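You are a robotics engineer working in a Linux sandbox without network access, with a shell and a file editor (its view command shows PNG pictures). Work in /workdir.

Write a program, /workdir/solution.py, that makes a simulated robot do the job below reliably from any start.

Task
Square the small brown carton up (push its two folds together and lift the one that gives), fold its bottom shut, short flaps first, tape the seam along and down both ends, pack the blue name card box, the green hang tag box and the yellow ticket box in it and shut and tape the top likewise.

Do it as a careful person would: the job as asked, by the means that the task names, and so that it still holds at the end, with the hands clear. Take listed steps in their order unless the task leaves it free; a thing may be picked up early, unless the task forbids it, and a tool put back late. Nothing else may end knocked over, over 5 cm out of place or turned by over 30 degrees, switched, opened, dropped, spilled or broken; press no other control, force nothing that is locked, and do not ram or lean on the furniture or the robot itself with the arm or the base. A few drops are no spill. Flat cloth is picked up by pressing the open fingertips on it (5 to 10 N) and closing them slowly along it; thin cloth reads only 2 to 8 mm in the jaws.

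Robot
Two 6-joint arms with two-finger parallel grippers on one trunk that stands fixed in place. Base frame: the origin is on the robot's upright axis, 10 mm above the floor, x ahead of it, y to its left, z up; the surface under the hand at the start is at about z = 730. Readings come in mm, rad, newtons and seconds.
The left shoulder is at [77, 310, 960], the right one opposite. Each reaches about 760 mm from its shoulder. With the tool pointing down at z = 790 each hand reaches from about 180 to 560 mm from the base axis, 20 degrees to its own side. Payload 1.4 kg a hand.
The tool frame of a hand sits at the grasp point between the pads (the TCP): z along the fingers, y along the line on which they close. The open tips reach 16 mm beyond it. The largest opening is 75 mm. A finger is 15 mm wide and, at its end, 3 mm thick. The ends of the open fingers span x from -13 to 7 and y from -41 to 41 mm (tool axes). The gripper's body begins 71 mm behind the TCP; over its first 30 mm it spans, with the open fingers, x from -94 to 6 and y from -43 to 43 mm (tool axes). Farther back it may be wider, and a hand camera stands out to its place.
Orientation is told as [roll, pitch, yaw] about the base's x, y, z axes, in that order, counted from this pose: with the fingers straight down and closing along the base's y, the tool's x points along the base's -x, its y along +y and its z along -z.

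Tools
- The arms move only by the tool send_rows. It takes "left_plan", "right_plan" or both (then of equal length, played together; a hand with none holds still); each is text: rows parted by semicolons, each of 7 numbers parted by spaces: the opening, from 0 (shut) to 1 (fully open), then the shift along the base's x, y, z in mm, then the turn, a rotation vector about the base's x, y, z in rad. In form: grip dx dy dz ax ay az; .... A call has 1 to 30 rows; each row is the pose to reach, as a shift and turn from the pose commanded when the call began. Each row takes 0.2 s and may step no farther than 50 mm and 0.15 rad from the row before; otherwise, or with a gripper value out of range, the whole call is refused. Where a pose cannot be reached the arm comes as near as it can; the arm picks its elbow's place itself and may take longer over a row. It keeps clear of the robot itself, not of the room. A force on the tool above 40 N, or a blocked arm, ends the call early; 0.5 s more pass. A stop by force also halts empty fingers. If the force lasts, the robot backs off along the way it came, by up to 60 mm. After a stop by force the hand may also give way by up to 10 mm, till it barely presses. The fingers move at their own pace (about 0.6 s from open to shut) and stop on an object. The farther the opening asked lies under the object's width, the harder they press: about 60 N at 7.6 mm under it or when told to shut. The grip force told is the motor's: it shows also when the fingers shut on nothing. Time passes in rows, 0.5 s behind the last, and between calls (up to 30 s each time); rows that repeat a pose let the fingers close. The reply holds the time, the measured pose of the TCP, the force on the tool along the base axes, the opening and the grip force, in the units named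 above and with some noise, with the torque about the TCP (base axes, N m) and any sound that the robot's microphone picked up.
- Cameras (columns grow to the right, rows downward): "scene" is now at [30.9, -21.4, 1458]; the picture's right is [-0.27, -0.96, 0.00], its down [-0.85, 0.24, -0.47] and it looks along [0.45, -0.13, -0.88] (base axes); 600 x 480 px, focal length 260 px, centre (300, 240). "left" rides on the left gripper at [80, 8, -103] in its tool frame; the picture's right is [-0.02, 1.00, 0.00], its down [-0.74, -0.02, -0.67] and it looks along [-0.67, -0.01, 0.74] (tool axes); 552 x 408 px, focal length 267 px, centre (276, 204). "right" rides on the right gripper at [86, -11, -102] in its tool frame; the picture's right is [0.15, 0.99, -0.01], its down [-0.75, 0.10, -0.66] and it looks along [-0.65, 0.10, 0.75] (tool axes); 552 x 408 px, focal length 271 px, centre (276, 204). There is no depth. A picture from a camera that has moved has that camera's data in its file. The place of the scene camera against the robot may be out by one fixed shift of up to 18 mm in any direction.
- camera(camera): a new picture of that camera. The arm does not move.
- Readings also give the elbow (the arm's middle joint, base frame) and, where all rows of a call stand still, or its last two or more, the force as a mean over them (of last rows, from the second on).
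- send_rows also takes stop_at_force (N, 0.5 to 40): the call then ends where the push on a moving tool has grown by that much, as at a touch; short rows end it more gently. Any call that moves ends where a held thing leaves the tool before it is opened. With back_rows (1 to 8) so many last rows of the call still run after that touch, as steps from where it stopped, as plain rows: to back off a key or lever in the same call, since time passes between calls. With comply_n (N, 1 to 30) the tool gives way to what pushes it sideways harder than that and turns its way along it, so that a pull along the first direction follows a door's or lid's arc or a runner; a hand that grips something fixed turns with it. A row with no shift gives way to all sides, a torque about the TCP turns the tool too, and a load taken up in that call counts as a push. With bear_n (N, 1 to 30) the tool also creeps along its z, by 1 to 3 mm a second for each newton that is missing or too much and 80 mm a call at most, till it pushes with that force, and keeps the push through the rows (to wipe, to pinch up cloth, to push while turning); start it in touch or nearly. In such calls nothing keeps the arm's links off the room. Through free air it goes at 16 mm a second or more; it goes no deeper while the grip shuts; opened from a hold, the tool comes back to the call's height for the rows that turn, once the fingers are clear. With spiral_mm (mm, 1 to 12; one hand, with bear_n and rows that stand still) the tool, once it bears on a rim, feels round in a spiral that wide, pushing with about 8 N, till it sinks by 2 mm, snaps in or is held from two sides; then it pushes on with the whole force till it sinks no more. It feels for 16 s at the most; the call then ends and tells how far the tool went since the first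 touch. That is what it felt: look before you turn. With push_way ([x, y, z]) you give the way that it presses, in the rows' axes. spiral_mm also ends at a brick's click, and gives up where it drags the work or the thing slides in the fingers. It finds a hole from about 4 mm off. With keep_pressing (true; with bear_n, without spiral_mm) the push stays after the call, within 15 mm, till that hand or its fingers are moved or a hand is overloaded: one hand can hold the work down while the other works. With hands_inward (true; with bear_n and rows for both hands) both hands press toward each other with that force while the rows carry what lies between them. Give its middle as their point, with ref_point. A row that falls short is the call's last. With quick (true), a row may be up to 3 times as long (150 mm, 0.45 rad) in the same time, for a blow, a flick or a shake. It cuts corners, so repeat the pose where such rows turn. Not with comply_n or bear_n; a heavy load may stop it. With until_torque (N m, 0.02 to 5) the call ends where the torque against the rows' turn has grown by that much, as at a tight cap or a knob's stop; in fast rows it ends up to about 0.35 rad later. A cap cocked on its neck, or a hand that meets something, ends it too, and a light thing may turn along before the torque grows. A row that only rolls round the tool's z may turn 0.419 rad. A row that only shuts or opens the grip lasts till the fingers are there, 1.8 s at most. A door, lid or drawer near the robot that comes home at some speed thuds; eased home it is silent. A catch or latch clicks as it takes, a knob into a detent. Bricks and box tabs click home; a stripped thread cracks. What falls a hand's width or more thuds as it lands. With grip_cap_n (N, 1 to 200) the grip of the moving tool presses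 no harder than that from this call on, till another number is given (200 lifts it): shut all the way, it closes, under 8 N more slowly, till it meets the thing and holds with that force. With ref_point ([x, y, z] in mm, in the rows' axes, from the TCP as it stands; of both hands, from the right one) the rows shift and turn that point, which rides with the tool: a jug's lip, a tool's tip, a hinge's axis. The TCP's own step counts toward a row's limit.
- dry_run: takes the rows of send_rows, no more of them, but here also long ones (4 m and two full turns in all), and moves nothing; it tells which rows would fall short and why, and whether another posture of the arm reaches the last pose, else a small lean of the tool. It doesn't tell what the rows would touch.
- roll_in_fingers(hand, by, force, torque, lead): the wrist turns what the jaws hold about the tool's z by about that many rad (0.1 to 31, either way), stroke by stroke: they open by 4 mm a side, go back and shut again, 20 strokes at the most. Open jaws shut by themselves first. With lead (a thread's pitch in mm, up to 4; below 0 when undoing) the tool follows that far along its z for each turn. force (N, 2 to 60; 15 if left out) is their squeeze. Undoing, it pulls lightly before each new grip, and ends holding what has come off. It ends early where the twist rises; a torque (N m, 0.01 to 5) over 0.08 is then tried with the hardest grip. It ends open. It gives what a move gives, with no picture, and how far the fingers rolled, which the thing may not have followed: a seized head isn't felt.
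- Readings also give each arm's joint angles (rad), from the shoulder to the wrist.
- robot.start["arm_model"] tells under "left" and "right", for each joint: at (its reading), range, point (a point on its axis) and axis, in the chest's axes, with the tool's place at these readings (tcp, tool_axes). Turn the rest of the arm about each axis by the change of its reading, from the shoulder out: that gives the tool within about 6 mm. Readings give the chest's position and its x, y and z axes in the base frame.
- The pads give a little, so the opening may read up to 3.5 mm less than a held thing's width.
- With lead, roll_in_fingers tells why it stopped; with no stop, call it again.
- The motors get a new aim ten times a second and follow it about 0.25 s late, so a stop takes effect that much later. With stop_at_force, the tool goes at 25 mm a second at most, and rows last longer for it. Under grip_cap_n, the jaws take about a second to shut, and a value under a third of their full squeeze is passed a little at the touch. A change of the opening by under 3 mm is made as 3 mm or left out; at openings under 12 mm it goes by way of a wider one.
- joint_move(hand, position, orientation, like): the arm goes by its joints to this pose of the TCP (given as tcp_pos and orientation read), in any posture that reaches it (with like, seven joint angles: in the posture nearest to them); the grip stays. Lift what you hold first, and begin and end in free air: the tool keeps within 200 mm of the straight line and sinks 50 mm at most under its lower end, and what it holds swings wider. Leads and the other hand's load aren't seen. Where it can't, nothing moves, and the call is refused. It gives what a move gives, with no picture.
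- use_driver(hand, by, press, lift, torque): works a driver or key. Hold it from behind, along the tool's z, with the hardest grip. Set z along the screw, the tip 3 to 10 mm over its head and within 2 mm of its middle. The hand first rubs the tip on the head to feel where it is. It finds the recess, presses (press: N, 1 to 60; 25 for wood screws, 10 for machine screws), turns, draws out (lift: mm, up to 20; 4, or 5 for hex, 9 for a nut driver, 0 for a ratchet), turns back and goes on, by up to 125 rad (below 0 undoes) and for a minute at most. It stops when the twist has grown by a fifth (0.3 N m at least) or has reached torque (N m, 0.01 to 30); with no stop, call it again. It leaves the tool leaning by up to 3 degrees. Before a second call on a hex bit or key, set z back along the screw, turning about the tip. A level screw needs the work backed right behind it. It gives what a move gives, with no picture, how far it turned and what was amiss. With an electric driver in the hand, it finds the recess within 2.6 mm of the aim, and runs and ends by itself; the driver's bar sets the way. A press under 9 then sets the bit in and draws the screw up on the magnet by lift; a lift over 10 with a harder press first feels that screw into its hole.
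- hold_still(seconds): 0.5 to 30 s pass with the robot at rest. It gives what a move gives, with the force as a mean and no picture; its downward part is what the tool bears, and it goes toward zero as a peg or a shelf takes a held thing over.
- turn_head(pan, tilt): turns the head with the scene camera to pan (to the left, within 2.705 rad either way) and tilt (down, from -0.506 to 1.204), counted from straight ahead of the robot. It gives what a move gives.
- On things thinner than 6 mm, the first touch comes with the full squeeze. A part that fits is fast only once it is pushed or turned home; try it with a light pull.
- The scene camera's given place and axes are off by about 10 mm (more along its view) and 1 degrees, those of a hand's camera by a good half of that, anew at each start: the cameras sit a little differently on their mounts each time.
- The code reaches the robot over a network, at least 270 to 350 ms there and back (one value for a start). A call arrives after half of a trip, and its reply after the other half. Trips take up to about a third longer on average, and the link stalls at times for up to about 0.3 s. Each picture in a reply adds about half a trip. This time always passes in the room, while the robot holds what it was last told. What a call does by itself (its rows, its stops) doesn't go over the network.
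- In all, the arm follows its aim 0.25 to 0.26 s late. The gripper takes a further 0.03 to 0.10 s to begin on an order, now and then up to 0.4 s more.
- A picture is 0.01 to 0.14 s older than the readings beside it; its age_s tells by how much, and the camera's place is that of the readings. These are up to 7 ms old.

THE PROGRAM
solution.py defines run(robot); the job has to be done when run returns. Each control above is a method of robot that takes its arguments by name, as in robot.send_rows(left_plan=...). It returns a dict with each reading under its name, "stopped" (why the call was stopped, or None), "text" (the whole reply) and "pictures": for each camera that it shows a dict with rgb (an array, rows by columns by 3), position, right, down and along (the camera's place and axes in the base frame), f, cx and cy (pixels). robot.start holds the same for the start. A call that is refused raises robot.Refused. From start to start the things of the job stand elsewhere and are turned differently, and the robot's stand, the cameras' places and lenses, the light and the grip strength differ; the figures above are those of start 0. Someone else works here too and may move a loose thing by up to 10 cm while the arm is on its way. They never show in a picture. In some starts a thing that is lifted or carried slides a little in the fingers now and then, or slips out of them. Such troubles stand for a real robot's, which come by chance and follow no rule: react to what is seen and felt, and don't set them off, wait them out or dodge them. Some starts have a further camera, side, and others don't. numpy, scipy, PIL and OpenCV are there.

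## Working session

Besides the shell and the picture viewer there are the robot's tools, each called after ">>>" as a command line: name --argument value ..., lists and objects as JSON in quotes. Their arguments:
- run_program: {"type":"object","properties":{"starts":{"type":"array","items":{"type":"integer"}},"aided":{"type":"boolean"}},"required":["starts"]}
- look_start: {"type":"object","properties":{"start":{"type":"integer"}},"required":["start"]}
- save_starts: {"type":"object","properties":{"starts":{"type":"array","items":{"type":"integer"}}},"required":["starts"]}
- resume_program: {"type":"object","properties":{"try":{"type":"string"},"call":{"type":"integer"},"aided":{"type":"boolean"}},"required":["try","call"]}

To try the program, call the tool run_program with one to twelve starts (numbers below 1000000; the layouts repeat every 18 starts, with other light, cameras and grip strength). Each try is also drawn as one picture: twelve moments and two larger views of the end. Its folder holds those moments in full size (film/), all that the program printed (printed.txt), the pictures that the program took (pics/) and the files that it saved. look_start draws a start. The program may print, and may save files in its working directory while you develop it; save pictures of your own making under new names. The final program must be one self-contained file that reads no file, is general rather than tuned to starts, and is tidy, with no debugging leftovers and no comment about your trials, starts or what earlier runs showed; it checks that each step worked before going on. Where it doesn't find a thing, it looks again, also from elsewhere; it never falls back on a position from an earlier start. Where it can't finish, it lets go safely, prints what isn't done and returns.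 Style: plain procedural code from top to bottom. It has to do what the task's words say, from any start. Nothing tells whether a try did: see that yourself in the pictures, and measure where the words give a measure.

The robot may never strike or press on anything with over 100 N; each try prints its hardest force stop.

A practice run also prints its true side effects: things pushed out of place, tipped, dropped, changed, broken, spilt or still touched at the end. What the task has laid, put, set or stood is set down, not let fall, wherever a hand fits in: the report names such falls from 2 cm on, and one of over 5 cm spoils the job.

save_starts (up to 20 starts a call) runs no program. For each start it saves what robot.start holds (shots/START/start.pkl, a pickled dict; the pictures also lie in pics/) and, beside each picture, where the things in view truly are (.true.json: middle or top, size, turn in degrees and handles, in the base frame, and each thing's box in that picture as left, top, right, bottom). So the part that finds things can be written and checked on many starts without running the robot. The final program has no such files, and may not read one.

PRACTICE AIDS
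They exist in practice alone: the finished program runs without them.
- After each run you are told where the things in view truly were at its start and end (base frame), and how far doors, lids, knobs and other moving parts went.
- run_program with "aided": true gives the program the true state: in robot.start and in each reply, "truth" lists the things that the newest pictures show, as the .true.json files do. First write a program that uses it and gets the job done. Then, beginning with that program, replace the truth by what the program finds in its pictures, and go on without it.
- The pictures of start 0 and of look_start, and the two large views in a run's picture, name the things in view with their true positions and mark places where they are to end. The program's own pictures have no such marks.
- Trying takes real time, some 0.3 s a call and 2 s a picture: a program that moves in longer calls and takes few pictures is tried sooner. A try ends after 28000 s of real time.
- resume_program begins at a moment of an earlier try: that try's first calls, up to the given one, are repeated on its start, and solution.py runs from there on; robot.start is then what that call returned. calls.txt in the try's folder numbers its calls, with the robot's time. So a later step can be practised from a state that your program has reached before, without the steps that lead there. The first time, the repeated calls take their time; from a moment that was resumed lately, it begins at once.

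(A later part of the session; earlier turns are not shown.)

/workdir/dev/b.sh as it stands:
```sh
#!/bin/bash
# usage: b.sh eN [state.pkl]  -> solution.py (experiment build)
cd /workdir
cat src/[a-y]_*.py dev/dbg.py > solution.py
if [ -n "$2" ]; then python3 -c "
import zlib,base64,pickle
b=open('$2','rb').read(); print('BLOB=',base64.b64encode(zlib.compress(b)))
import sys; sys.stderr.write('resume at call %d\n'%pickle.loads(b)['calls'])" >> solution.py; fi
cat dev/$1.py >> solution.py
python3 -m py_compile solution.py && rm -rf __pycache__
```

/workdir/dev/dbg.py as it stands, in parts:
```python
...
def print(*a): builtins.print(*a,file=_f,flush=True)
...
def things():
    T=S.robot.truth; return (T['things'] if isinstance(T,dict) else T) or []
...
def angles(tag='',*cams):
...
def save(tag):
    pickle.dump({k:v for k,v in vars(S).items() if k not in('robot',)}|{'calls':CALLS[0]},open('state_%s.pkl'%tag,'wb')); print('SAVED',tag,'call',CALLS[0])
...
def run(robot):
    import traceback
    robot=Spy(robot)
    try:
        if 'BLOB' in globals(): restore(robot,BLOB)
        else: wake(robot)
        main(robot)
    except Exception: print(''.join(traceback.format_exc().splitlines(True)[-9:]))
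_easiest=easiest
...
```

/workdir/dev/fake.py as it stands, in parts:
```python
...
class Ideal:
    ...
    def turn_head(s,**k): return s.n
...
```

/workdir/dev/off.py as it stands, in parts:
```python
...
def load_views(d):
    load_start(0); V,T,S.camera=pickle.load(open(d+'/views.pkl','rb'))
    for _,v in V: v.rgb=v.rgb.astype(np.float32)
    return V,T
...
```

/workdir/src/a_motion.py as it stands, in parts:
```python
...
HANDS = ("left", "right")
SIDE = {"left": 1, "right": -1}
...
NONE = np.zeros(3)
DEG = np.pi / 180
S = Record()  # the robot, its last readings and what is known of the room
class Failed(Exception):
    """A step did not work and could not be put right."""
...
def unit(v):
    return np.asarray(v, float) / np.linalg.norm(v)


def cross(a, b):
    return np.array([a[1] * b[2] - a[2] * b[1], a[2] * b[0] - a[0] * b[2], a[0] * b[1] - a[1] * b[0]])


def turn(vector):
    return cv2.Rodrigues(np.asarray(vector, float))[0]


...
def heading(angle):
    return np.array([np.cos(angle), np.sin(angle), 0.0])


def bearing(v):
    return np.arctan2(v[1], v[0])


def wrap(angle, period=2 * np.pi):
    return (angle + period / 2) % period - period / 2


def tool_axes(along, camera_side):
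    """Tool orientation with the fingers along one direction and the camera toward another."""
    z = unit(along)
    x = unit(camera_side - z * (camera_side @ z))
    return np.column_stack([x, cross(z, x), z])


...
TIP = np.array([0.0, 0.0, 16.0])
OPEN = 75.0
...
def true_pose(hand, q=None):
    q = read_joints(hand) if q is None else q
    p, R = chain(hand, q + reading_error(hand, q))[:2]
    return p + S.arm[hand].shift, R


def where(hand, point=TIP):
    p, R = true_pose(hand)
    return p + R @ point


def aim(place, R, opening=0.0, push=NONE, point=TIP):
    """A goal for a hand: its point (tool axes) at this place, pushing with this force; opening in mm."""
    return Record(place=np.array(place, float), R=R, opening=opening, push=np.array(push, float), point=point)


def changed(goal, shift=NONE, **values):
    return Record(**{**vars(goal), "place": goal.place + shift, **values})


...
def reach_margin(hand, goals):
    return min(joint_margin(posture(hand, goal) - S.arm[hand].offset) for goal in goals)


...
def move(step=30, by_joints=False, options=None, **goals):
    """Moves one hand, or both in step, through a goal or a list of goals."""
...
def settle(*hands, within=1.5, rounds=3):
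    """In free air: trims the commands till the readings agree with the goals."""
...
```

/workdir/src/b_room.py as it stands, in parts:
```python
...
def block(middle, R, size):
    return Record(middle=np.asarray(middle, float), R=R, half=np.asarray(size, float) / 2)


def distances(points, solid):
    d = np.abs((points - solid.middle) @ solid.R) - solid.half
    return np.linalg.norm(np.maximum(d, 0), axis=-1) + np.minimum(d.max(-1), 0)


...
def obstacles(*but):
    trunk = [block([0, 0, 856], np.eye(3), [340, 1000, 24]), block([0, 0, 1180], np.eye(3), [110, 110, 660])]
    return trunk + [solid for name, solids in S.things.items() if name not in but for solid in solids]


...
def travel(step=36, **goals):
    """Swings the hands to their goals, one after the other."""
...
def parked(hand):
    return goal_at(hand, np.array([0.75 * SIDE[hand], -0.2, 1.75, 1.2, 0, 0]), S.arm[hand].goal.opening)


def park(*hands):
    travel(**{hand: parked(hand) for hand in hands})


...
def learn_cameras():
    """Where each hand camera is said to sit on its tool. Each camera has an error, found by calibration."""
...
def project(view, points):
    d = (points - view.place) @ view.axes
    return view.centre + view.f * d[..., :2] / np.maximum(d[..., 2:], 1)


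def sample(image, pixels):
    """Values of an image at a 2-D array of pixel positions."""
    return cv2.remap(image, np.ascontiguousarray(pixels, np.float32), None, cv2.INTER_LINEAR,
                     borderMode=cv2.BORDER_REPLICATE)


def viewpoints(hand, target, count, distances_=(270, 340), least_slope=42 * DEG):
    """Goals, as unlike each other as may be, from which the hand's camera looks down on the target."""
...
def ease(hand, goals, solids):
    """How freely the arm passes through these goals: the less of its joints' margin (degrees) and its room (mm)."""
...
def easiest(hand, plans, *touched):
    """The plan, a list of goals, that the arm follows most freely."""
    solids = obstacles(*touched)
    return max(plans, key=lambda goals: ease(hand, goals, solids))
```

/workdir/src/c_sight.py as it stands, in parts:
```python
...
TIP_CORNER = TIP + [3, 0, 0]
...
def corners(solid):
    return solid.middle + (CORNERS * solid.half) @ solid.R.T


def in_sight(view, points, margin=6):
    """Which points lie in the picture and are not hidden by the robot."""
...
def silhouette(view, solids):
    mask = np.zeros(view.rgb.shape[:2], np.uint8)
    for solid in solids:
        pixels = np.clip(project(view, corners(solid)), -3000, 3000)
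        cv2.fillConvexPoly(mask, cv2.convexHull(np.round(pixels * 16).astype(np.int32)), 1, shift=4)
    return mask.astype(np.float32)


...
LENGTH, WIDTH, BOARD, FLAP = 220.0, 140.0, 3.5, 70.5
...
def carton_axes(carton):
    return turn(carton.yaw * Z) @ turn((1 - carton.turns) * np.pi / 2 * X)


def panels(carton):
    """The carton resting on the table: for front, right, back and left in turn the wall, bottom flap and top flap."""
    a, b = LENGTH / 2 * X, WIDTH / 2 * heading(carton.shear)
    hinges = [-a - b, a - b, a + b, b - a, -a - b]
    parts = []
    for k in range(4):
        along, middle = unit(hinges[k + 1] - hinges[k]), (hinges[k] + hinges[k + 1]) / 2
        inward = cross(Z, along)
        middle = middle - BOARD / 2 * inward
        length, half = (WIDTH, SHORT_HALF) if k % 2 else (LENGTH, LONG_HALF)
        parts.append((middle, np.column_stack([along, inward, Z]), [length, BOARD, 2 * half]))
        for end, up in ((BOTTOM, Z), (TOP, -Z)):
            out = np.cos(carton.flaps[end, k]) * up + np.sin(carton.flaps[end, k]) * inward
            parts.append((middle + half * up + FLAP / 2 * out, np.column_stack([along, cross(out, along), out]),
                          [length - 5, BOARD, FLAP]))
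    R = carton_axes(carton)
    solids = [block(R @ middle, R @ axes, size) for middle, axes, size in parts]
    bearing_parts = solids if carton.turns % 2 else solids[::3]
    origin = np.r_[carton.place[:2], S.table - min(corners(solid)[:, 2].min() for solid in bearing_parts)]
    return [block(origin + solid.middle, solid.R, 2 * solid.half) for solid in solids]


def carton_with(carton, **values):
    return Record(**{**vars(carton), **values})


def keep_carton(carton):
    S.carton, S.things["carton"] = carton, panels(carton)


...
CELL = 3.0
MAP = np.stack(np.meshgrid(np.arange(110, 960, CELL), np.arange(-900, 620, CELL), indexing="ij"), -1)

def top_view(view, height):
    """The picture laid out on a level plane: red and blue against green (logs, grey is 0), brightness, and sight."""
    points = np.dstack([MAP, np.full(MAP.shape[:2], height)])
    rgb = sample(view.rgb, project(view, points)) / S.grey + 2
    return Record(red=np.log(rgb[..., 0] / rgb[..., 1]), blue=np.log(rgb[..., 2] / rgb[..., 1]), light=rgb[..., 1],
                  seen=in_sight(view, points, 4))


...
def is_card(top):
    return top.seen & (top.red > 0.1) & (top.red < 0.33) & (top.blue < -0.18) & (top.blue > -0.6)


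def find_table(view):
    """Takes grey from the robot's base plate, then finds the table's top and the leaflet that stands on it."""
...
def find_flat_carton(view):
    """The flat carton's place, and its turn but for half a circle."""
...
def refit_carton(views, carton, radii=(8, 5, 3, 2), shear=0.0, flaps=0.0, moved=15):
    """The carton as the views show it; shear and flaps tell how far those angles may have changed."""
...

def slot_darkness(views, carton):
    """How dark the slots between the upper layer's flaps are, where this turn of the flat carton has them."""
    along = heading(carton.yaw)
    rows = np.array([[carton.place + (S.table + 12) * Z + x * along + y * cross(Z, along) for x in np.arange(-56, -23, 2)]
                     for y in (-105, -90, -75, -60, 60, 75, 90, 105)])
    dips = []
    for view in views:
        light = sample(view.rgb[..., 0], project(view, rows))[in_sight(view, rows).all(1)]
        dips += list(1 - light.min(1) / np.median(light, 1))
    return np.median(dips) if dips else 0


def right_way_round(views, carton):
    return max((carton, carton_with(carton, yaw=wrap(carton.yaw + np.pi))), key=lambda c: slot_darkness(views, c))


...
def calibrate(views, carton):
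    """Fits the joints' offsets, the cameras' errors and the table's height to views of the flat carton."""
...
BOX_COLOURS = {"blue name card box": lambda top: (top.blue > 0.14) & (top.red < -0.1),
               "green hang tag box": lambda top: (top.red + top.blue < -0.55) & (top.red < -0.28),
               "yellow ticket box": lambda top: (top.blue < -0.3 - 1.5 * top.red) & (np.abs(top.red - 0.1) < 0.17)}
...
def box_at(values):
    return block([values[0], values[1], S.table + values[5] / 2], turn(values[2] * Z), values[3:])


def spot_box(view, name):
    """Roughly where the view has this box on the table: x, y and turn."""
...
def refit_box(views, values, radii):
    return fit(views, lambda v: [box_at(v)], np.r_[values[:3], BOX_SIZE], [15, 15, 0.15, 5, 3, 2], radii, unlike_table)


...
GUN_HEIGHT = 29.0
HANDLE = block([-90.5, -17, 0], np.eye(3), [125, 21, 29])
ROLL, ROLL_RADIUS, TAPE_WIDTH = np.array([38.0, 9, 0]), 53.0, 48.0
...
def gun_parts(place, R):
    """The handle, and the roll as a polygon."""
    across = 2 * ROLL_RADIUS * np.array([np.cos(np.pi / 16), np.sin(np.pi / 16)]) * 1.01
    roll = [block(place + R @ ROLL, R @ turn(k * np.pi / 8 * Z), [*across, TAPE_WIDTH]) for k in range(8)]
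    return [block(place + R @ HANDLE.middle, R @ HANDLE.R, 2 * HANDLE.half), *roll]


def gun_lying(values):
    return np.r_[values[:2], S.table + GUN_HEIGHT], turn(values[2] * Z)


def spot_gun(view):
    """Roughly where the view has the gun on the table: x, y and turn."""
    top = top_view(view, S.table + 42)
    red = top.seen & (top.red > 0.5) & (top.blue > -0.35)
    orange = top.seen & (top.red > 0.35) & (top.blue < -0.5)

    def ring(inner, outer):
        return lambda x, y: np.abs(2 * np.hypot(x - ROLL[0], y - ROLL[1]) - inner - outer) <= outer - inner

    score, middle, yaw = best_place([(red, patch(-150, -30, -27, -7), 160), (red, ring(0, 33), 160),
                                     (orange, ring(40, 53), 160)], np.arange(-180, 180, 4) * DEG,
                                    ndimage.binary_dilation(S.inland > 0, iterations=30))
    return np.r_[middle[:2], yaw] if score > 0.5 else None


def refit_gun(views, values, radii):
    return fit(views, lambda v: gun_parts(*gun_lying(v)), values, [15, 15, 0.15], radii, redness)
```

View /workdir/dev/m1.png

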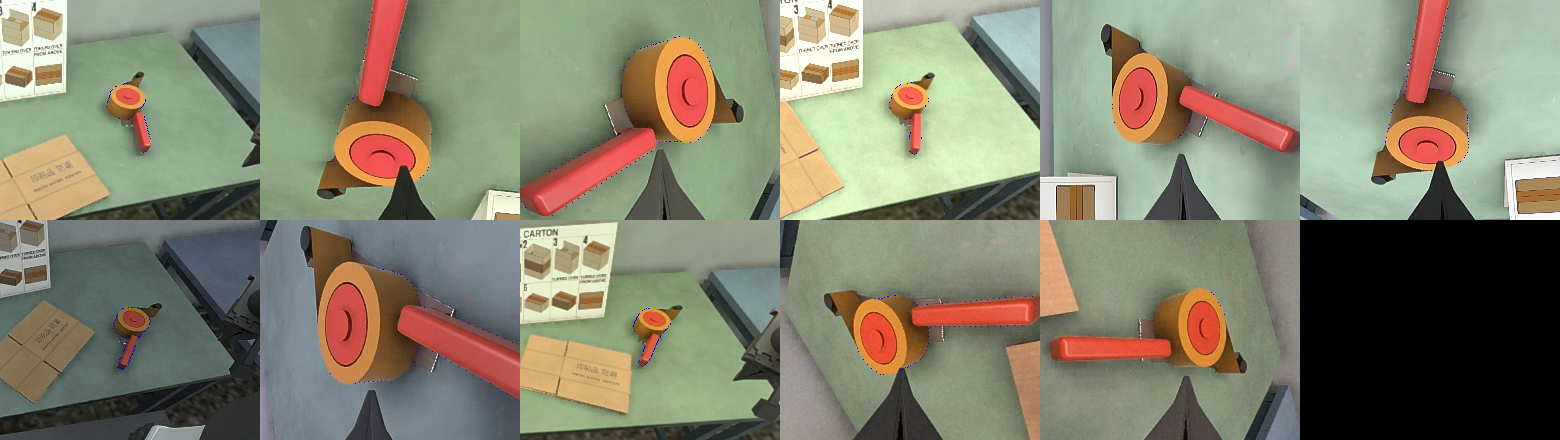

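```bash
cd /workdir && python3 - <<'E'
s=open('src/c_sight.py').read()
s=s.replace("HANDLE = block([-90.5, -17, 0], np.eye(3), [125, 21, 29])","HANDLE = block([-89.5, -17, 0], np.eye(3), [124, 22, 28])")
s=s.replace('''def top_view(view, height):
    """The picture laid out on a level plane: red and blue against green (logs, grey is 0), brightness, and sight."""
    points = np.dstack([MAP, np.full(MAP.shape[:2], height)])
    rgb = sample(view.rgb, project(view, points)) / S.grey + 2
    return Record(red=np.log(rgb[..., 0] / rgb[..., 1]), blue=np.log(rgb[..., 2] / rgb[..., 1]), light=rgb[..., 1],
                  seen=in_sight(view, points, 4))
''','''def colours(rgb, seen=True):
    """Red and blue against green (logs, grey is 0) and brightness."""
    rgb = rgb / S.grey + 2
    return Record(red=np.log(rgb[..., 0] / rgb[..., 1]), blue=np.log(rgb[..., 2] / rgb[..., 1]), light=rgb[..., 1],
                  seen=seen)


def top_view(view, height):
    """The picture laid out on a level plane."""
    points = np.dstack([MAP, np.full(MAP.shape[:2], height)])
    return colours(sample(view.rgb, project(view, points)), in_sight(view, points, 4))


def inland(points):
    """How far these points lie inside the table's edge."""
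    cells = np.clip(np.round((points[..., :2] - MAP[0, 0]) / CELL).astype(int), 0, np.array(MAP.shape[:2]) - 1)
    return S.inland[cells[..., 0], cells[..., 1]]
''')
s=s.replace('''def slot_darkness(''','''def drawn_to_card(view, carton):
    """The carton shifted to where its silhouette covers most brown card, and how well it does."""
    card = (2.0 * is_card(colours(view.rgb)) - 1).astype(np.float32)
    for reach in (70, 15):
        shape = silhouette(view, panels(carton))
        x, y, w, h = cv2.boundingRect(shape.astype(np.uint8))
        window = np.pad(card, reach, constant_values=-1)[y:y + h + 2 * reach, x:x + w + 2 * reach]
        _, score, _, best = cv2.minMaxLoc(cv2.matchTemplate(window, shape[y:y + h, x:x + w], cv2.TM_CCORR))
        middle = np.mean([solid.middle for solid in panels(carton)], 0)
        slope = project(view, middle + [X, Y]) - project(view, middle)
        carton = carton_with(carton, place=carton.place + np.r_[np.linalg.solve(slope.T, np.array(best) - reach), 0])
    return carton, score


def slot_darkness(''')
open('src/c_sight.py','w').write(s)
s=open('src/b_room.py').read()
s=s.replace('''def park(*hands):
    travel(**{hand: parked(hand) for hand in hands})
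''','''def park(*hands):
    travel(**{hand: parked(hand) for hand in hands if np.linalg.norm(where(hand) - parked(hand).place) > 25})
''')
open('src/b_room.py','w').write(s)
E
cat > src/d_survey.py <<'E'

# ---------------------------------------------------------------- looking round

def survey():
    """Finds the table and the flat carton, and calibrates arms and cameras on the carton."""
    learn_cameras()
    S.table = 740.0
    S.things = {"leaflet": [block([720, -200, 870], np.eye(3), [200, 900, 270])]}
    park(*HANDS)
    S.now = S.robot.turn_head(pan=-0.15, tilt=1.05)
    views = [look("scene")]
    find_table(views[0])
    carton = right_way_round(views, refit_carton(views, find_flat_carton(views[0]))[0])
    keep_carton(carton)
    for hand in HANDS:
        for goal in viewpoints(hand, carton.place + S.table * Z, 7):
            travel(**{hand: goal})
            views.append(look(hand))
        park(hand)
    calibrate(views, carton)
    for hand in HANDS:
        S.arm[hand].goal = aim(where(hand), true_pose(hand)[1], OPEN)
    view = look("scene")
    find_table(view)
    note_loose_things(view)


def note_box(views, name):
    """Looks for a box in the first view, measures it in all, and tells whether it was found."""
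    rough = spot_box(views[0], name)
    if rough is None:
        return False
    values, share = refit_box(views, rough, (8, 5, 3, 2) if views[0].name in HANDS else (4, 3, 2))
    if share > 0.3:
        S.things[name] = [box_at(values)]
    return share > 0.3


def keep_gun(values):
    S.gun = values
    place, R = gun_lying(values)
    S.things["gun"] = [gun_parts(place, R)[0], block(place + R @ [25, 9, 0], R, [130, 106, 58]),
                       block(place + R @ [115, -32, 0], R, [80, 64, 58])]


def note_gun(views):
    rough = spot_gun(views[0])
    if rough is not None:
        keep_gun(refit_gun(views, rough, (8, 5, 3, 2) if views[0].name in HANDS else (4, 3, 2))[0])
    return rough is not None


def note_loose_things(view):
    for name in BOX_COLOURS:
        note_box([view], name)
    note_gun([view])


def locate_carton(guesses, **freedom):
    """With the arms out of the way, finds which of the guesses the carton is like, and where it is."""
    park(*HANDS)
    view = look("scene")
    rough = [drawn_to_card(view, carton_with(guess, yaw=guess.yaw + change * DEG))
             for guess in guesses for change in range(-45, 46, 15)]
    rough = [carton for carton, _ in sorted(rough, key=lambda pair: -pair[1])[:3]]
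    carton, share = max((refit_carton([view], guess, **freedom) for guess in guesses[:1] + rough), key=lambda pair: pair[1])
    if share < 0.3:
        raise Failed("the carton is not as it should be")
    keep_carton(carton)
    return carton
E
cat > src/e_boxes.py <<'E'

# ---------------------------------------------------------------- handling the boxes

BOX_GRIP, BOX_WEIGHT = 20, 1.8


def box_grasps(box):
    """Ways to take a box across its width, the upright ones first."""
    return [aim(np.r_[box.middle[:2], S.table + 19], tool_axes(np.sin(tilt) * side - np.cos(tilt) * Z, side), OPEN,
                point=np.array([0, 0, 6.0]))
            for tilt in np.array([0, -10, 10, -20, 20, -30]) * DEG for side in (box.R[:, 0], -box.R[:, 0])]


def carried_to(goal, solid, middle, R):
    """The goal that goes along when the solid is put at this middle with these axes."""
    change = R @ solid.R.T
    return changed(goal, place=middle + change @ (goal.place - solid.middle), R=change @ goal.R)


def take_up(hand, solids, weight):
    """From now on the arm bears this weight and keeps these solids clear too."""
    p, R = true_pose(hand)
    S.arm[hand].load = weight, (solids[0].middle - p) @ R
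    S.arm[hand].carried = np.vstack([np.c_[(corners(solid) - p) @ R, np.zeros(8)] for solid in solids])


def let_go(hand):
    S.arm[hand].load, S.arm[hand].carried = (0.0, NONE), []


def look_over_box(name):
    box = S.things[name][0]
    for goal in viewpoints("left", box.middle, 3, (200, 260), 55 * DEG)[::-1] or viewpoints("left", box.middle, 2):
        travel(left=goal)
        if note_box([look("left")], name):
            return S.things[name][0]
    raise Failed(f"the {name} is not found")


def draw_box_nearer(name):
    box = S.things[name][0]
    back = unit(([60, 300, 0] - box.middle) * [1, 1, 0])
    top = box.middle + box.half[2] * Z
    above, touch = easiest("left", ([aim(top + 40 * Z, R), aim(top, R)] for tilt in np.arange(30, 71, 10) * DEG
                                    for R in [tool_axes(-np.sin(tilt) * back - np.cos(tilt) * Z, cross(Z, back))]), name)
    travel(left=above)
    move(8, left=[touch, changed(touch, push=-7 * Z), changed(touch, 110 * back, push=3 * back - 7 * Z),
                  changed(touch, 105 * back), changed(above, 105 * back)])
    S.things[name] = [block(box.middle + 100 * back, box.R, 2 * box.half)]


def move_box(name, middle, yaw):
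    """Puts a box elsewhere on the table."""
    for attempt in range(5):
        box = look_over_box(name)
        plans = [[changed(g, 75 * Z), g, changed(put, 75 * Z), put] for g in box_grasps(box) for half in (0, np.pi)
                 for put in [carried_to(g, box, np.r_[middle[:2], box.middle[2]], turn((yaw + half) * Z))]]
        above, grasp, over, put = plan = easiest("left", plans, name)
        if reach_margin("left", plan) < 3 * DEG:
            draw_box_nearer(name)
            continue
        travel(left=above)
        move(12, left=changed(grasp, 32 * Z))
        settle("left", within=2)
        move(8, left=grasp)
        move(options=dict(grip_cap_n=BOX_GRIP), left=[changed(grasp, opening=0)] * 7)
        del S.things[name]
        take_up("left", [box], BOX_WEIGHT)
        move(15, left=changed(above, opening=0))
        travel(25, left=changed(over, opening=0))
        move(10, left=changed(put, -Z, opening=0))
        let_go("left")
        move(15, left=[put, put, put, over])
        S.things[name] = [block(np.r_[middle[:2], box.middle[2]], turn(yaw * Z), 2 * box.half)]
        return


def clear_boxes_from(zone):
    """Moves each box that lies in the zone, a list of solids, to the nearest free place within easy reach."""
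    shoulder = np.array([60, 300, S.table + 15])
    places = np.c_[MAP[::4, ::4].reshape(-1, 2), np.full(MAP[::4, ::4, 0].size, shoulder[2])]
    radius = np.linalg.norm(places - shoulder, axis=1)
    ends = places + np.array([-22, 22])[:, None, None] * (places - shoulder) / radius[:, None]
    for name in sorted(BOX_COLOURS, key=lambda name: -S.things[name][0].middle[1]):
        box = S.things[name][0]
        if min(distances(np.vstack([corners(box), box.middle]), solid).min() for solid in zone) > 0:
            continue
        room = np.min([distances(ends, solid) - 72 for solid in obstacles(name)]
                      + [distances(ends, solid) - 42 for solid in zone] + [inland(ends) - 48], axis=(0, 1))
        room = np.min([room, radius - 260, 560 - radius, places[:, 0] - 290], axis=0)
        best = np.argmin(np.linalg.norm(places - box.middle, axis=1) - 20 * np.minimum(room, 0))
        move_box(name, places[best], bearing(places[best] - shoulder))
E
cat > src/f_square.py <<'E'

# ---------------------------------------------------------------- squaring the carton up

def leaning(inward, tilt, pitch=0):
    """Fingers that close along a level direction and lean that way by tilt, and away from the robot by pitch."""
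    ahead = cross(Z, inward) * np.sign(-inward[1])
    down = np.sin(pitch * DEG) * ahead - np.cos(pitch * DEG) * Z
    return tool_axes(np.sin(tilt * DEG) * inward + np.cos(tilt * DEG) * down, -ahead)


def floor_area(place, yaw, x0, x1, y0, y1):
    R = turn(yaw * Z)
    return block(np.r_[place[:2], S.table + 30] + R @ [(x0 + x1) / 2, (y0 + y1) / 2, 0], R, [x1 - x0, y1 - y0, 60])


def rim(solid):
    """Points round a solid's foot."""
    loop = corners(solid)[[0, 2, 6, 4, 0]] + 10 * Z
    return np.vstack([np.linspace(a, b, 10) for a, b in zip(loop, loop[1:])])


def room_round(solid):
    points = rim(solid)
    return min(distances(points, part).min() for part in S.things["leaflet"] + S.things["gun"])


def choose_work_place():
    """Where the carton is to stand: on the table, facing the robot, in reach of both arms and clear of all else."""
    def cost(place):
        yaw = bearing(place) - np.pi / 2
        room = [inland(rim(floor_area(place, yaw, -115, 115, -75, 75))).min() - 25, inland(place) - 100,
                room_round(floor_area(place, yaw, -115, 255, -116, 116)) - 30,
                room_round(floor_area(place, yaw, 250, 340, -30, 100)) - 15]
        return np.linalg.norm((place - [420, -70, 0]) * [1, 0.6, 0]) - 5 * np.minimum(room, 0).sum()

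    place = min((np.array([x, y, 0.0]) for x in range(380, 531, 10) for y in range(-120, 41, 10)), key=cost)
    S.work = Record(place=place, yaw=bearing(place) - np.pi / 2)


def sliding_way(carton):
    """The flat carton's poses on its way to the work place."""
    end = S.work.place + WIDTH / 2 * heading(S.work.yaw)
    swing = wrap(S.work.yaw - carton.yaw)
    shifts = sorted((np.array([x, y, 0.0]) for x in range(-120, 61, 15) for y in range(-60, 151, 15)), key=np.linalg.norm)
    way = []
    for part in np.linspace(0, 1, 2 + int(abs(swing) / (12 * DEG)))[1:-1]:
        place, yaw = carton.place + part * (end - carton.place), carton.yaw + part * swing
        free = (shift for shift in shifts if room_round(floor_area(place + shift, yaw, -182, 182, -116, 116)) > 25)
        way.append((place + next(free, NONE), yaw))
    return way + [(end, carton.yaw + swing)]


def make_room():
    choose_work_place()
    zone = [floor_area(place, yaw, -195, 195, -130, 130) for place, yaw in sliding_way(S.carton)]
    clear_boxes_from(zone + [floor_area(S.work.place, S.work.yaw, -275, 300, -140, 140)])


def slide_flat_carton():
    """Slides the flat carton to the work place under two fingertips."""
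    for stroke in range(9):
        carton = locate_carton([S.carton])
        way = [(carton.place, carton.yaw)] + sliding_way(carton)[:5]
        if len(way) == 2 and np.linalg.norm(way[1][0] - carton.place) < 18 and abs(way[1][1] - carton.yaw) < 6 * DEG:
            return
        swing = way[-1][1] - carton.yaw
        paths = {}
        for hand in HANDS:
            spots = np.array([place + (S.table + 9) * Z - SIDE[hand] * 92 * heading(S.work.yaw + yaw - carton.yaw - swing / 2)
                              for place, yaw in way])
            drags = [NONE] + [3 * unit(step + 1e-6) for step in np.diff(spots, axis=0)]
            paths[hand] = easiest(hand, ([aim(spot, leaning(SIDE[hand] * heading(S.work.yaw), 20, pitch), push=drag - 5 * Z)
                                          for spot, drag in zip(spots, drags)] for pitch in (0, 15, -15, 30, 45)), "carton")
        travel(**{hand: changed(path[0], 50 * Z, push=NONE) for hand, path in paths.items()})
        move(10, **{hand: [changed(path[0], push=NONE), path[0]] for hand, path in paths.items()})
        move(7, **{hand: path[1:] for hand, path in paths.items()})
        move(12, **{hand: [changed(path[-1], up * Z, push=NONE) for up in (0, 50)] for hand, path in paths.items()})
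    raise Failed("the flat carton does not slide to the work place")


def raise_fold(carton, height, overbend):
    """The left fingertips stop the left fold; the right ones push the other toward it, lift it and take it over."""
    u, start = heading(carton.yaw), carton.shear / DEG
    hinge = carton.place + (LENGTH - WIDTH * np.cos(carton.shear)) / 2 * u + S.table * Z
    lower_finger = TIP + [0, -12, 0]

    def fold(angle):
        return hinge + (WIDTH + 1) * (np.cos(angle * DEG) * u + np.sin(angle * DEG) * Z) + (height - 5) * Z

    def pusher(angle, pitch):
        return aim(fold(angle), leaning(-u, np.interp(angle, [0, 45, 90, 130], [38, 48, 42, 36]), pitch), 24,
                   point=lower_finger)

    pitch = max((0, 8, 16, 24), key=lambda p: min(0.15, reach_margin("right", [pusher(a, p) for a in (0, 45, 90, 135)])))
    stop = easiest("left", ([aim(hinge - (LENGTH + 14) * u, leaning(u, 38, p))] for p in (0, 8, 16, 24)), "carton")[0]
    ready = changed(pusher(start, pitch), 16 * u)
    travel(left=changed(stop, 40 * Z - 10 * u), right=changed(ready, 35 * Z + 10 * u))
    move(8, left=changed(stop, 8 * Z), right=changed(ready, 4 * Z))
    settle(*HANDS, within=2)
    move(4, left=[changed(stop, -2 * Z), changed(stop, -2 * Z, push=-8 * Z)])
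    stop = changed(stop, place=where("left"))
    if start < 5:
        down = changed(ready, -(height + 2) * Z)
        move(4, right=[down, changed(down, push=-3 * Z)])
        hinge[2] = where("right", lower_finger)[2]
        ready = changed(pusher(start, pitch), 16 * u)
    move(4, right=ready)
    settle("right", within=1.2)
    hinge += u * ((stop.place - hinge) @ u + LENGTH + 4)
    move(3, right=changed(pusher(start, pitch), -8 * u))

    def squeeze(angle, force, down=0):
        line = unit(fold(angle) - stop.place)
        return changed(stop, push=force * line * [1, 1, 0] - 8 * Z), changed(pusher(angle, pitch), push=-force * line - down * Z)

    def go(*stages):
        left, right = zip(*(squeeze(*stage) for stage in stages))
        move(5, left=list(left), right=list(right))

    def need(angle):
        return np.interp(angle, [6, 12, 25, 40, 55, 70, 85], [26, 22, 15, 10, 7, 5, 4])

    if start < 5:
        go((2, 8), (4.5, 16), (6, 24), (7.5, 26))
    go((max(start, 10), need(start) / 1.1),
       *[(a, need(a), np.interp(a, [60, 85], [0, 5])) for a in (15, 25, 40, 55, 70, 85) if a > start])
    move(10, left=[stop, changed(stop, 15 * Z - 20 * u), changed(stop, 120 * Z - 120 * u)])
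    move(7, right=[squeeze(a, 1, 6)[1] for a in np.linspace(95, overbend, 5)])
    move(7, right=[squeeze(a, 0, down)[1] for a, down in ((115, 3), (100, 1), (88, 0))]
         + [changed(pusher(88, pitch), 40 * u + 30 * Z)])
    return hinge - LENGTH / 2 * u


def square_up():
    overbend = 135
    for height in (6.5, 8.5, 5, 7.5, 10, 6):
        carton = S.carton
        front = raise_fold(carton, height, overbend) * [1, 1, 0]
        guesses = [carton_with(carton, shear=shear, place=front + WIDTH / 2 * np.cos(shear) * heading(carton.yaw))
                   for shear in np.array([88, 2, 20, 40, 60, 110]) * DEG]
        keep_carton(guesses[0])
        shear = locate_carton(guesses, shear=0.2).shear / DEG
        if shear > 84:
            return
        if shear > 70:
            overbend += 89 - shear
    raise Failed("the carton does not stay square")
E
python3 - <<'E'
s=open('/workdir/src/b_room.py').read()
s=s.replace('''    """The plan, a list of goals, that the arm follows most freely."""
    solids = obstacles(*touched)
    return max(plans, key=lambda goals: ease(hand, goals, solids))''','''    """The first plan, a list of goals, that the arm follows with ease; failing that, the least cramped one."""
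    solids = obstacles(*touched)
    return max(plans, key=lambda goals: min(15, ease(hand, goals, solids)))''')
open('/workdir/src/b_room.py','w').write(s)
s=open('/workdir/dev/dbg.py').read()
s+='''
def snap(tag,v,c):
    im=cv2.resize(v.rgb.astype(np.uint8),None,fx=2,fy=2,interpolation=cv2.INTER_CUBIC)
    for s in panels(c):
        for p in project(v,corners(s)): cv2.circle(im,tuple(np.round(p*2+.5).astype(int)),1,(255,0,0),-1)
    x,y=(2*project(v,c.place+(S.table+100)*Z)).astype(int)
    cv2.imwrite('see_%03d_%s.png'%(CALLS[0],tag),im[max(0,y-170):y+170,max(0,x-220):x+220,::-1])
_look=look; LAST={}
def look(n): LAST[n]=_look(n); return LAST[n]
_locate=locate_carton
def locate_carton(g,**k):
    try: c=_locate(g,**k)
    finally: angles('located')
    print('SEE',c.place[:2].round(),'yaw %.1f shear %.1f'%(c.yaw/DEG,c.shear/DEG),(c.flaps/DEG).round().astype(int).tolist(),'share %.2f'%refit_carton([LAST['scene']],c,(2,))[1]); snap('c',LAST['scene'],c); return c
'''
open('/workdir/dev/dbg.py','w').write(s)
E
cat > dev/e8.py <<'E'
def main(robot):
    VERB[0]=0; survey(); print('table',S.table,S.gun,[(n,s[0].middle.round()) for n,s in S.things.items()]); save('survey')
    make_room(); print(S.work,[(n,s[0].middle.round()) for n,s in S.things.items()]); slide_flat_carton(); save('flat'); VERB[0]=1
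    square_up(); save('sq')
E
dev/b.sh e8
```

```text
(no output)
```

>>> run_program --starts '[4,10]' --aided true

```text
start 4: the program ran to its end; ended at 296 s after 108 calls; force stops 0; side effects: none; picture: runs/021_start4/film.png
truly, at the start (base frame, mm): small brown carton middle [332.0, -135.0, 739.0], turned -93.0 degrees; blue name card box middle [216.0, 116.0, 753.0], turned -56.0 degrees; small brown carton inside top [293.0, -133.0, 810.0], turned -93.0 degrees; green hang tag box middle [467.0, 128.0, 753.0], turned -155.0 degrees; yellow ticket box middle [349.0, 198.0, 753.0], turned 151.0 degrees; small brown carton left wall middle [334.0, -95.0, 745.0], turned to 2.0 degrees (shut 90.0, open 0.0); small brown carton left bottom flap middle [257.0, -91.0, 745.0], turned to 0.0 degrees (shut 90.0, open 0.0); small brown carton front bottom flap middle [251.0, -131.0, 739.0], turned to 0.0 degrees (shut 90.0, open 0.0); small brown carton left top flap middle [412.0, -100.0, 745.0], turned to 0.0 degrees (shut 90.0, open 0.0); small brown carton front top flap middle [413.0, -140.0, 739.0], turned to 0.0 degrees (shut 90.0, open 0.0); small brown carton back wall middle [324.0, -275.0, 747.0], turned to 178.0 degrees (shut 90.0, open 0.0); small brown carton back bottom flap middle [243.0, -270.0, 747.0], turned to 0.0 degrees (shut 90.0, open 0.0); small brown carton back top flap middle [405.0, -280.0, 747.0], turned to 0.0 degrees (shut 90.0, open 0.0); leaflet middle [698.0, -227.0, 870.0], turned -92.0 degrees
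truly, at the end (base frame, mm): small brown carton middle [418.0, -74.0, 739.0], turned -98.0 degrees; blue name card box middle [216.0, 116.0, 753.0], turned -56.0 degrees; green hang tag box middle [496.0, 240.0, 753.0], turned 172.0 degrees; yellow ticket box middle [349.0, 266.0, 753.0], turned 172.0 degrees; red tape gun middle [333.0, -542.0, 766.0], turned 7.0 degrees; small brown carton right bottom flap middle [325.0, -174.0, 810.0], turned to -0.0 degrees (shut 90.0, open 0.0); small brown carton right top flap middle [478.0, -197.0, 810.0], turned to -0.0 degrees (shut 90.0, open 0.0)
truly, parts that move: small brown carton left wall turns from 90 (shut) to 0 (open) degrees: 2 at the start, 2 to 135 on the way, 89 at the end; small brown carton left bottom flap turns from 90 (shut) to 0 (open) degrees: 0 at the start, 0 to 0 on the way, 0 at the end; small brown carton front bottom flap turns from 90 (shut) to 0 (open) degrees: 0 at the start, 0 to 0 on the way, 0 at the end; small brown carton left top flap turns from 90 (shut) to 0 (open) degrees: 0 at the start, 0 to 0 on the way, 0 at the end; small brown carton front top flap turns from 90 (shut) to 0 (open) degrees: 0 at the start, 0 to 0 on the way, 0 at the end; small brown carton back wall turns from 90 (shut) to 0 (open) degrees: 178 at the start, 45 to 178 on the way, 91 at the end; small brown carton back bottom flap turns from 90 (shut) to 0 (open) degrees: 0 at the start, 0 to 0 on the way, 0 at the end; small brown carton back top flap turns from 90 (shut) to 0 (open) degrees: 0 at the start, 0 to 0 on the way, 0 at the end

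start 10: the program ran to its end; ended at 90 s after 37 calls; force stops 0; side effects: none; picture: runs/021_start10/film.png
truly, at the start (base frame, mm): blue name card box middle [427.0, 174.0, 753.0], turned -113.0 degrees; small brown carton inside top [425.0, -19.0, 808.0], turned 164.0 degrees; green hang tag box middle [230.0, 212.0, 753.0], turned 32.0 degrees; yellow ticket box middle [344.0, 302.0, 753.0], turned -26.0 degrees; small brown carton back wall middle [280.0, -19.0, 745.0], turned to 178.0 degrees (shut 90.0, open 0.0); small brown carton back top flap middle [258.0, -98.0, 745.0], turned to 0.0 degrees (shut 90.0, open 0.0); small brown carton back bottom flap middle [302.0, 59.0, 745.0], turned to 0.0 degrees (shut 90.0, open 0.0); small brown carton front top flap middle [393.0, -135.0, 737.0], turned to 0.0 degrees (shut 90.0, open 0.0); small brown carton left wall middle [453.0, -68.0, 743.0], turned to 2.0 degrees (shut 90.0, open 0.0); small brown carton front bottom flap middle [437.0, 21.0, 737.0], turned to 0.0 degrees (shut 90.0, open 0.0); small brown carton left top flap middle [433.0, -142.0, 743.0], turned to 0.0 degrees (shut 90.0, open 0.0); small brown carton left bottom flap middle [474.0, 7.0, 743.0], turned to 0.0 degrees (shut 90.0, open 0.0)
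truly, at the end (base frame, mm): blue name card box middle [427.0, 174.0, 753.0], turned -113.0 degrees; small brown carton inside top [425.0, -19.0, 808.0], turned 164.0 degrees; green hang tag box middle [230.0, 212.0, 753.0], turned 32.0 degrees; yellow ticket box middle [344.0, 302.0, 753.0], turned -26.0 degrees; red tape gun middle [459.0, -450.0, 764.0], turned -61.0 degrees
truly, parts that move: small brown carton back wall turns from 90 (shut) to 0 (open) degrees: 178 at the start, 178 to 178 on the way, 178 at the end; small brown carton back top flap turns from 90 (shut) to 0 (open) degrees: 0 at the start, 0 to 0 on the way, 0 at the end; small brown carton back bottom flap turns from 90 (shut) to 0 (open) degrees: 0 at the start, 0 to 0 on the way, 0 at the end; small brown carton front top flap turns from 90 (shut) to 0 (open) degrees: 0 at the start, 0 to 0 on the way, 0 at the end; small brown carton left wall turns from 90 (shut) to 0 (open) degrees: 2 at the start, 2 to 2 on the way, 2 at the end; small brown carton front bottom flap turns from 90 (shut) to 0 (open) degrees: 0 at the start, 0 to 0 on the way, 0 at the end; small brown carton left top flap turns from 90 (shut) to 0 (open) degrees: 0 at the start, 0 to 0 on the way, 0 at the end; small brown carton left bottom flap turns from 90 (shut) to 0 (open) degrees: 0 at the start, 0 to 0 on the way, 0 at the end
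```

```bash
cd /workdir && cut -c1-220 runs/021_start4/out.txt; grep -v "^   [0-9]" runs/021_start10/out.txt | cut -c1-220
```

```text
table 739.2962297807152 [ 333.07 -545.66    0.13] [('leaflet', array([ 658., -227.,  872.])), ('carton', array([ 330., -141.,  741.])), ('blue name card box', array([217., 107., 757.])), ('green hang tag box', array([466
SAVED survey call 36
   easiest left [1] of 24 38
   easiest left [2] of 24 27
namespace(place=array([420., -70.,   0.]), yaw=np.float64(-1.7359450042095235)) [('leaflet', array([ 658., -227.,  872.])), ('carton', array([ 330., -141.,  741.])), ('blue name card box', array([217., 107., 757.])), ('g
## 64 located 155.9 R[ 333 -542  766] y7 t0 S[ 332 -135  739] y-93 t0 bbf=0 btf=0 bw=178
SEE [ 326. -211.] yaw -93.2 shear 2.0 [[0, 0, 0, 0], [0, 0, 0, 0]] share 0.69
   easiest left [0] of 5 45
   easiest right [0] of 5 42
## 72 located 183.3 R[ 333 -542  766] y7 t0 S[419 -67 739] y-99 t0 bbf=0 bw=178
SEE [ 404. -141.] yaw -99.2 shear 2.0 [[0, 0, 0, 0], [0, 0, 0, 0]] share 0.70
SAVED flat call 72
   easiest left [0] of 4 29
   73 l [437.  60. 779.] err [-2.2  0.2 -1.5] F [-0.  0.  1.]
   74 r [ 371. -345.  781.] err [ 3.1 -3.3  0.2] F [-2. -0.  1.]
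   75 l [435.  51. 747.] err [-2.7  1.2 -1.6] F [-1.  1.  2.]
   75 r [ 373. -335.  750.] err [-1.7 -0.9 -0.5] F [0. 0. 2.]
   76 l [435.  51. 747.] err [-2.4  0.8 -1.6] F [-2.  1.  0.]
   77 l [435.  51. 747.] err [ 0.8 -0.2 -0.7] F [ 0.  0. -0.]
   78 l [435.  51. 737.] err [ 0.7  1.4 -3.2] F [3. 0. 8.]
   79 r [ 373. -335.  737.] err [-2.  -0.7  0.3] F [ 0. -2.  6.]
   80 r [ 373. -335.  744.] err [-3.2  1.4 -1.5] F [ 1. -0. -0.]
   81 r [ 373. -335.  744.] err [ 0.1  0.4 -0.1] F [-0.  0. -1.]
   82 r [ 378. -300.  744.] err [ 2.6 -6.  -1.2] F [-1. -2. -1.]
   83 l [436.  52. 734.] err [-0.8 -9.3  3.2] F [ 3. 24.  7.]
   83 r [ 377. -307.  757.] err [1.9 8.6 2.8] F [ -3. -23.   0.]
   85 l [436.  52. 734.] err [ 0.1 -0.3 -0.1] F [-0.  2.  8.]
   85 r [ 398. -181.  879.] err [4.2 1.4 0.5] F [-1. -2.  7.]
   86 l [455. 170. 854.] err [ 3.6 -1.5  4.6] F [ 3.  1. -1.]
   87 r [416. -71. 839.] err [ 8.1 -2.9  2.4] F [-1. -3.  7.]
   88 r [ 392. -213.  910.] err [1.4 0.4 0.5] F [ 0.  0. -1.]
   89 l [ 270.  480. 1028.] err [ 0.1 -1.5 -2.6] F [1. 1. 1.]
   90 r [ 233. -483. 1039.] err [-2.1  2.2 -1.9] F [ 1. -2.  1.]
## 91 located 246.1 R[ 333 -542  766] y7 t0 S[417 -72 739] y-99 t0 bbf=0 rbf=-0
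SEE [413. -87.] yaw -98.6 shear 81.3 [[0, 0, 0, 0], [0, 0, 0, 0]] share 0.56
   easiest left [0] of 4 29
   92 l [435.  56. 779.] err [0.1 0.1 0.5] F [-4.  2.  2.]
   93 r [ 391. -232.  917.] err [ 1.3 -0.5 -1.6] F [-2. -1.  1.]
   94 l [433.  46. 747.] err [-4.   1.9 -2. ] F [2. 0. 1.]
   94 r [ 392. -223.  886.] err [ 0.6  0.3 -0. ] F [ 0. -0.  1.]
   95 l [433.  46. 747.] err [-1.5  0.  -2.2] F [-4.  1.  1.]
   96 l [433.  46. 747.] err [-1.2  0.3 -1.1] F [-1.  0.  0.]
   97 l [433.  46. 737.] err [-0.5  1.7 -3.7] F [-1.  1.  8.]
   98 r [ 392. -223.  882.] err [ 0.8  1.  -0.4] F [-0. -0.  0.]
   99 r [ 392. -223.  882.] err [ 0.5  0.7 -0.8] F [0. 0. 0.]
   100 r [ 398. -187.  882.] err [-0.3 -2.2 -0.8] F [ 3. -1.  0.]
   101 l [433.  47. 734.] err [-0.2 -1.   0.6] F [1. 3. 8.]
   101 r [ 398. -186.  883.] err [ 0.5  2.4 -2.6] F [-1. -1.  5.]
   102 l [451. 166. 854.] err [ 1.1 -0.7  0.3] F [ 0. -1. -1.]
   103 r [417. -63. 828.] err [12.  -7.9 12.2] F [-2. -5. 14.]
   105 r [ 393. -219.  914.] err [-1.3 -1.  -1.9] F [-0.  1. -2.]
   106 l [ 270.  480. 1028.] err [ 0.5 -1.2 -2. ] F [0. 2. 0.]
   107 r [ 233. -483. 1039.] err [ 1.9  0.5 -0.5] F [ 1.  1. -0.]
## 108 located 295.4 R[ 333 -542  766] y7 t0 S[418 -74 739] y-98 t0 rbf=-0 rtf=-0
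SEE [416. -79.] yaw -97.5 shear 88.2 [[0, 0, 0, 0], [0, 0, 0, 0]] share 0.62
SAVED sq call 108
Traceback (most recent call last):
  File "solution.py", line 1265, in run
    main(robot)
    ~~~~^^^^^^^
  File "solution.py", line 1294, in main
    VERB[0]=0; survey(); print('table',S.table,S.gun,[(n,s[0].middle.round()) for n,s in S.things.items()]); save('survey')
                                               ^^^^^
AttributeError: 'types.SimpleNamespace' object has no attribute 'gun'
```

```bash
cd /workdir
python3 - <<'E'
s=open('/workdir/dev/dbg.py').read()
s=s.replace("except Exception: print(''.join(traceback.format_exc().splitlines(True)[-9:]))","except Exception: print(''.join(traceback.format_exc().splitlines(True)[-9:])); S.LAST=LAST; save('crash')")
open('/workdir/dev/dbg.py','w').write(s)
E
cat > /tmp/t.py <<'E'
exec(open('/workdir/dev/off.py').read())
for d in (1,3,5,10,13,14):
    V,T=load_views('/workdir/runs/017_start%d'%d); v=V[0][1]; find_table(v)
    top=top_view(v,S.table+42); m=top.seen&(top.red>0.36)&(MAP[...,1]<-300)
    r=m&(top.red+top.blue>0.3); o=m&~r
    print(d,spot_gun(v),r.sum(),o.sum(),[np.percentile(a[k],[10,50,90]) for k in (r,o) for a in (top.red,top.blue)])
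E
python3 /tmp/t.py; ls runs/021_start10/pics/*scene.png
```

```text
1 [ 671.   -537.     -0.28] 1075 961 [array([0.68, 0.92, 1.  ]), array([-0.17, -0.04,  0.  ]), array([0.37, 0.39, 0.53]), array([-0.74, -0.63, -0.49])]
3 [ 605.   -489.     -0.42] 920 650 [array([0.67, 0.85, 0.92]), array([-0.2 , -0.07, -0.04]), array([0.37, 0.39, 0.61]), array([-0.87, -0.71, -0.49])]
5 [ 467.  -501.    -0.7] 800 651 [array([0.7 , 0.88, 0.94]), array([-0.31, -0.21, -0.16]), array([0.36, 0.4 , 0.69]), array([-1.02, -0.71, -0.56])]
10 None 716 966 [array([0.81, 1.02, 1.09]), array([-0.5 , -0.41, -0.28]), array([0.37, 0.41, 0.81]), array([-1.52, -1.04, -0.76])]
13 None 1027 621 [array([0.73, 0.91, 1.03]), array([-0.54, -0.38, -0.27]), array([0.37, 0.4 , 0.81]), array([-1.21, -0.78, -0.38])]
14 [ 614.  -669.    -0.7] 769 865 [array([0.73, 0.92, 0.97]), array([-0.43, -0.32, -0.27]), array([0.37, 0.41, 0.73]), array([-1.19, -0.72, -0.46])]
runs/021_start10/pics/000_scene.png
runs/021_start10/pics/005_scene.png
runs/021_start10/pics/049_scene.png
```

```bash
cd /workdir && python3 - <<'E'
s=open('src/c_sight.py').read()
s=s.replace('''red = top.seen & (top.red > 0.5) & (top.blue > -0.35)
    orange = top.seen & (top.red > 0.35) & (top.blue < -0.5)''','''red = top.seen & (top.red > 0.58)
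    orange = top.seen & ~red & (top.red > 0.2) & (top.blue < -0.4)''')
open('src/c_sight.py','w').write(s)
E
cat > src/g_turn.py <<'E'

# ---------------------------------------------------------------- turning the carton over

def carry_carton(place, yaw, turns, squeeze=10):
    """Takes the carton by its end walls between both hands' fingertips, turns it and sets it down."""
    carton = S.carton
    u = heading(carton.yaw)

    def pose(part, lift):
        now = carton_with(carton, place=carton.place + part * (place - carton.place),
                          yaw=carton.yaw + part * wrap(yaw - carton.yaw), turns=carton.turns + part * (turns - carton.turns))
        return np.mean([wall.middle for wall in panels(now)[::3]], 0) + lift * Z, carton_axes(now)

    poses = [pose(0, 0)] + [pose(part, 14) for part in np.linspace(0, 1, 7)] + [pose(1, -2)]
    body = block(*poses[0], NONE)
    higher = 14 * (cross(u, Z) if carton.turns % 2 else Z) * (turns != carton.turns)
    paths = {}
    for hand in HANDS:
        inward = SIDE[hand] * u
        holds = [aim(body.middle + higher - (LENGTH / 2 + BOARD) * inward,
                     tool_axes(np.cos(toe) * inward + np.sin(toe) * ahead, -ahead), 66, point=TIP_CORNER)
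                 for toe in np.array([30, 20, 40, 50]) * DEG for pitch in np.array([20, 10, 30, 0, 40, 55, 70]) * DEG
                 for ahead in [turn(-pitch * u) @ cross(Z, u)]]
        paths[hand] = easiest(hand, ([carried_to(hold, body, *p) for p in poses] for hold in holds), "carton")
    travel(**{hand: changed(paths[hand][0], -SIDE[hand] * 28 * u) for hand in HANDS})
    settle(*HANDS, within=3)
    held = {hand: [changed(goal, push=SIDE[hand] * squeeze * R[:, 0] + 0.5 * Z) for goal, (_, R) in zip(paths[hand], poses)]
            for hand in HANDS}
    move(8, **{hand: [paths[hand][0], held[hand][0]] for hand in HANDS})
    for k in range(1,8):
        move(15, **{hand: held[hand][k] for hand in HANDS}); angles('t%d'%k,*(['scene','left','right'] if k in (1,4) else []))
    move(4, **{hand: [held[hand][-1], paths[hand][-1]] for hand in HANDS})
    move(10, **{hand: changed(paths[hand][-1], -SIDE[hand] * 30 * heading(yaw)) for hand in HANDS})
    keep_carton(carton_with(carton, place=place, yaw=yaw, turns=turns))
    locate_carton([S.carton], shear=0.15)
E
sed -i 's/bearing_parts = solids if carton.turns % 2 else solids\[::3\]/bearing_parts = solids if carton.turns % 2 else solids[::3]/' src/c_sight.py
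cat > dev/e9.py <<'E'
def main(robot):
    carry_carton(S.work.place,S.work.yaw,1); save('up')
E
dev/b.sh e9 runs/021_start4/state_sq.pkl
```

```text
resume at call 108
```

>>> resume_program --try "021_start4" --call 108 --aided true

```text
start 4: the program ran to its end; ended at 340 s after 21 calls; force stops 0; side effects: none; picture: runs/022_start4/film.png
truly, at the start (base frame, mm): small brown carton middle [332.0, -135.0, 739.0], turned -93.0 degrees; blue name card box middle [216.0, 116.0, 753.0], turned -56.0 degrees; small brown carton inside top [293.0, -133.0, 810.0], turned -93.0 degrees; green hang tag box middle [467.0, 128.0, 753.0], turned -155.0 degrees; yellow ticket box middle [349.0, 198.0, 753.0], turned 151.0 degrees; small brown carton left wall middle [334.0, -95.0, 745.0], turned to 2.0 degrees (shut 90.0, open 0.0); small brown carton left bottom flap middle [257.0, -91.0, 745.0], turned to 0.0 degrees (shut 90.0, open 0.0); small brown carton front bottom flap middle [251.0, -131.0, 739.0], turned to 0.0 degrees (shut 90.0, open 0.0); small brown carton left top flap middle [412.0, -100.0, 745.0], turned to 0.0 degrees (shut 90.0, open 0.0); small brown carton front top flap middle [413.0, -140.0, 739.0], turned to 0.0 degrees (shut 90.0, open 0.0); small brown carton back wall middle [324.0, -275.0, 747.0], turned to 178.0 degrees (shut 90.0, open 0.0); small brown carton back bottom flap middle [243.0, -270.0, 747.0], turned to 0.0 degrees (shut 90.0, open 0.0); small brown carton back top flap middle [405.0, -280.0, 747.0], turned to 0.0 degrees (shut 90.0, open 0.0); leaflet middle [698.0, -227.0, 870.0], turned -92.0 degrees
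truly, at the end (base frame, mm): small brown carton middle [408.0, 61.0, 739.0], turned -83.0 degrees; blue name card box middle [216.0, 116.0, 753.0], turned -56.0 degrees; green hang tag box middle [496.0, 240.0, 753.0], turned 172.0 degrees; yellow ticket box middle [349.0, 266.0, 753.0], turned 172.0 degrees; red tape gun middle [333.0, -542.0, 766.0], turned 7.0 degrees; small brown carton left bottom flap middle [322.0, 127.0, 802.0], turned to 0.0 degrees (shut 90.0, open 0.0); small brown carton left wall middle [399.0, 136.0, 802.0], turned to 59.4 degrees (shut 90.0, open 0.0)
truly, parts that move: small brown carton left wall turns from 90 (shut) to 0 (open) degrees: 2 at the start, 2 to 135 on the way, 59.4 at the end; small brown carton left bottom flap turns from 90 (shut) to 0 (open) degrees: 0 at the start, 0 to 0 on the way, 0 at the end; small brown carton front bottom flap turns from 90 (shut) to 0 (open) degrees: 0 at the start, 0 to 0 on the way, 0 at the end; small brown carton left top flap turns from 90 (shut) to 0 (open) degrees: 0 at the start, -2.6 to 0.7 on the way, 0.5 at the end; small brown carton front top flap turns from 90 (shut) to 0 (open) degrees: 0 at the start, 0 to 4.5 on the way, 1.3 at the end; small brown carton back wall turns from 90 (shut) to 0 (open) degrees: 178 at the start, 45 to 178 on the way, 120.6 at the end; small brown carton back bottom flap turns from 90 (shut) to 0 (open) degrees: 0 at the start, 0 to 0 on the way, 0 at the end; small brown carton back top flap turns from 90 (shut) to 0 (open) degrees: 0 at the start, 0 to 3.2 on the way, 1.6 at the end
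```

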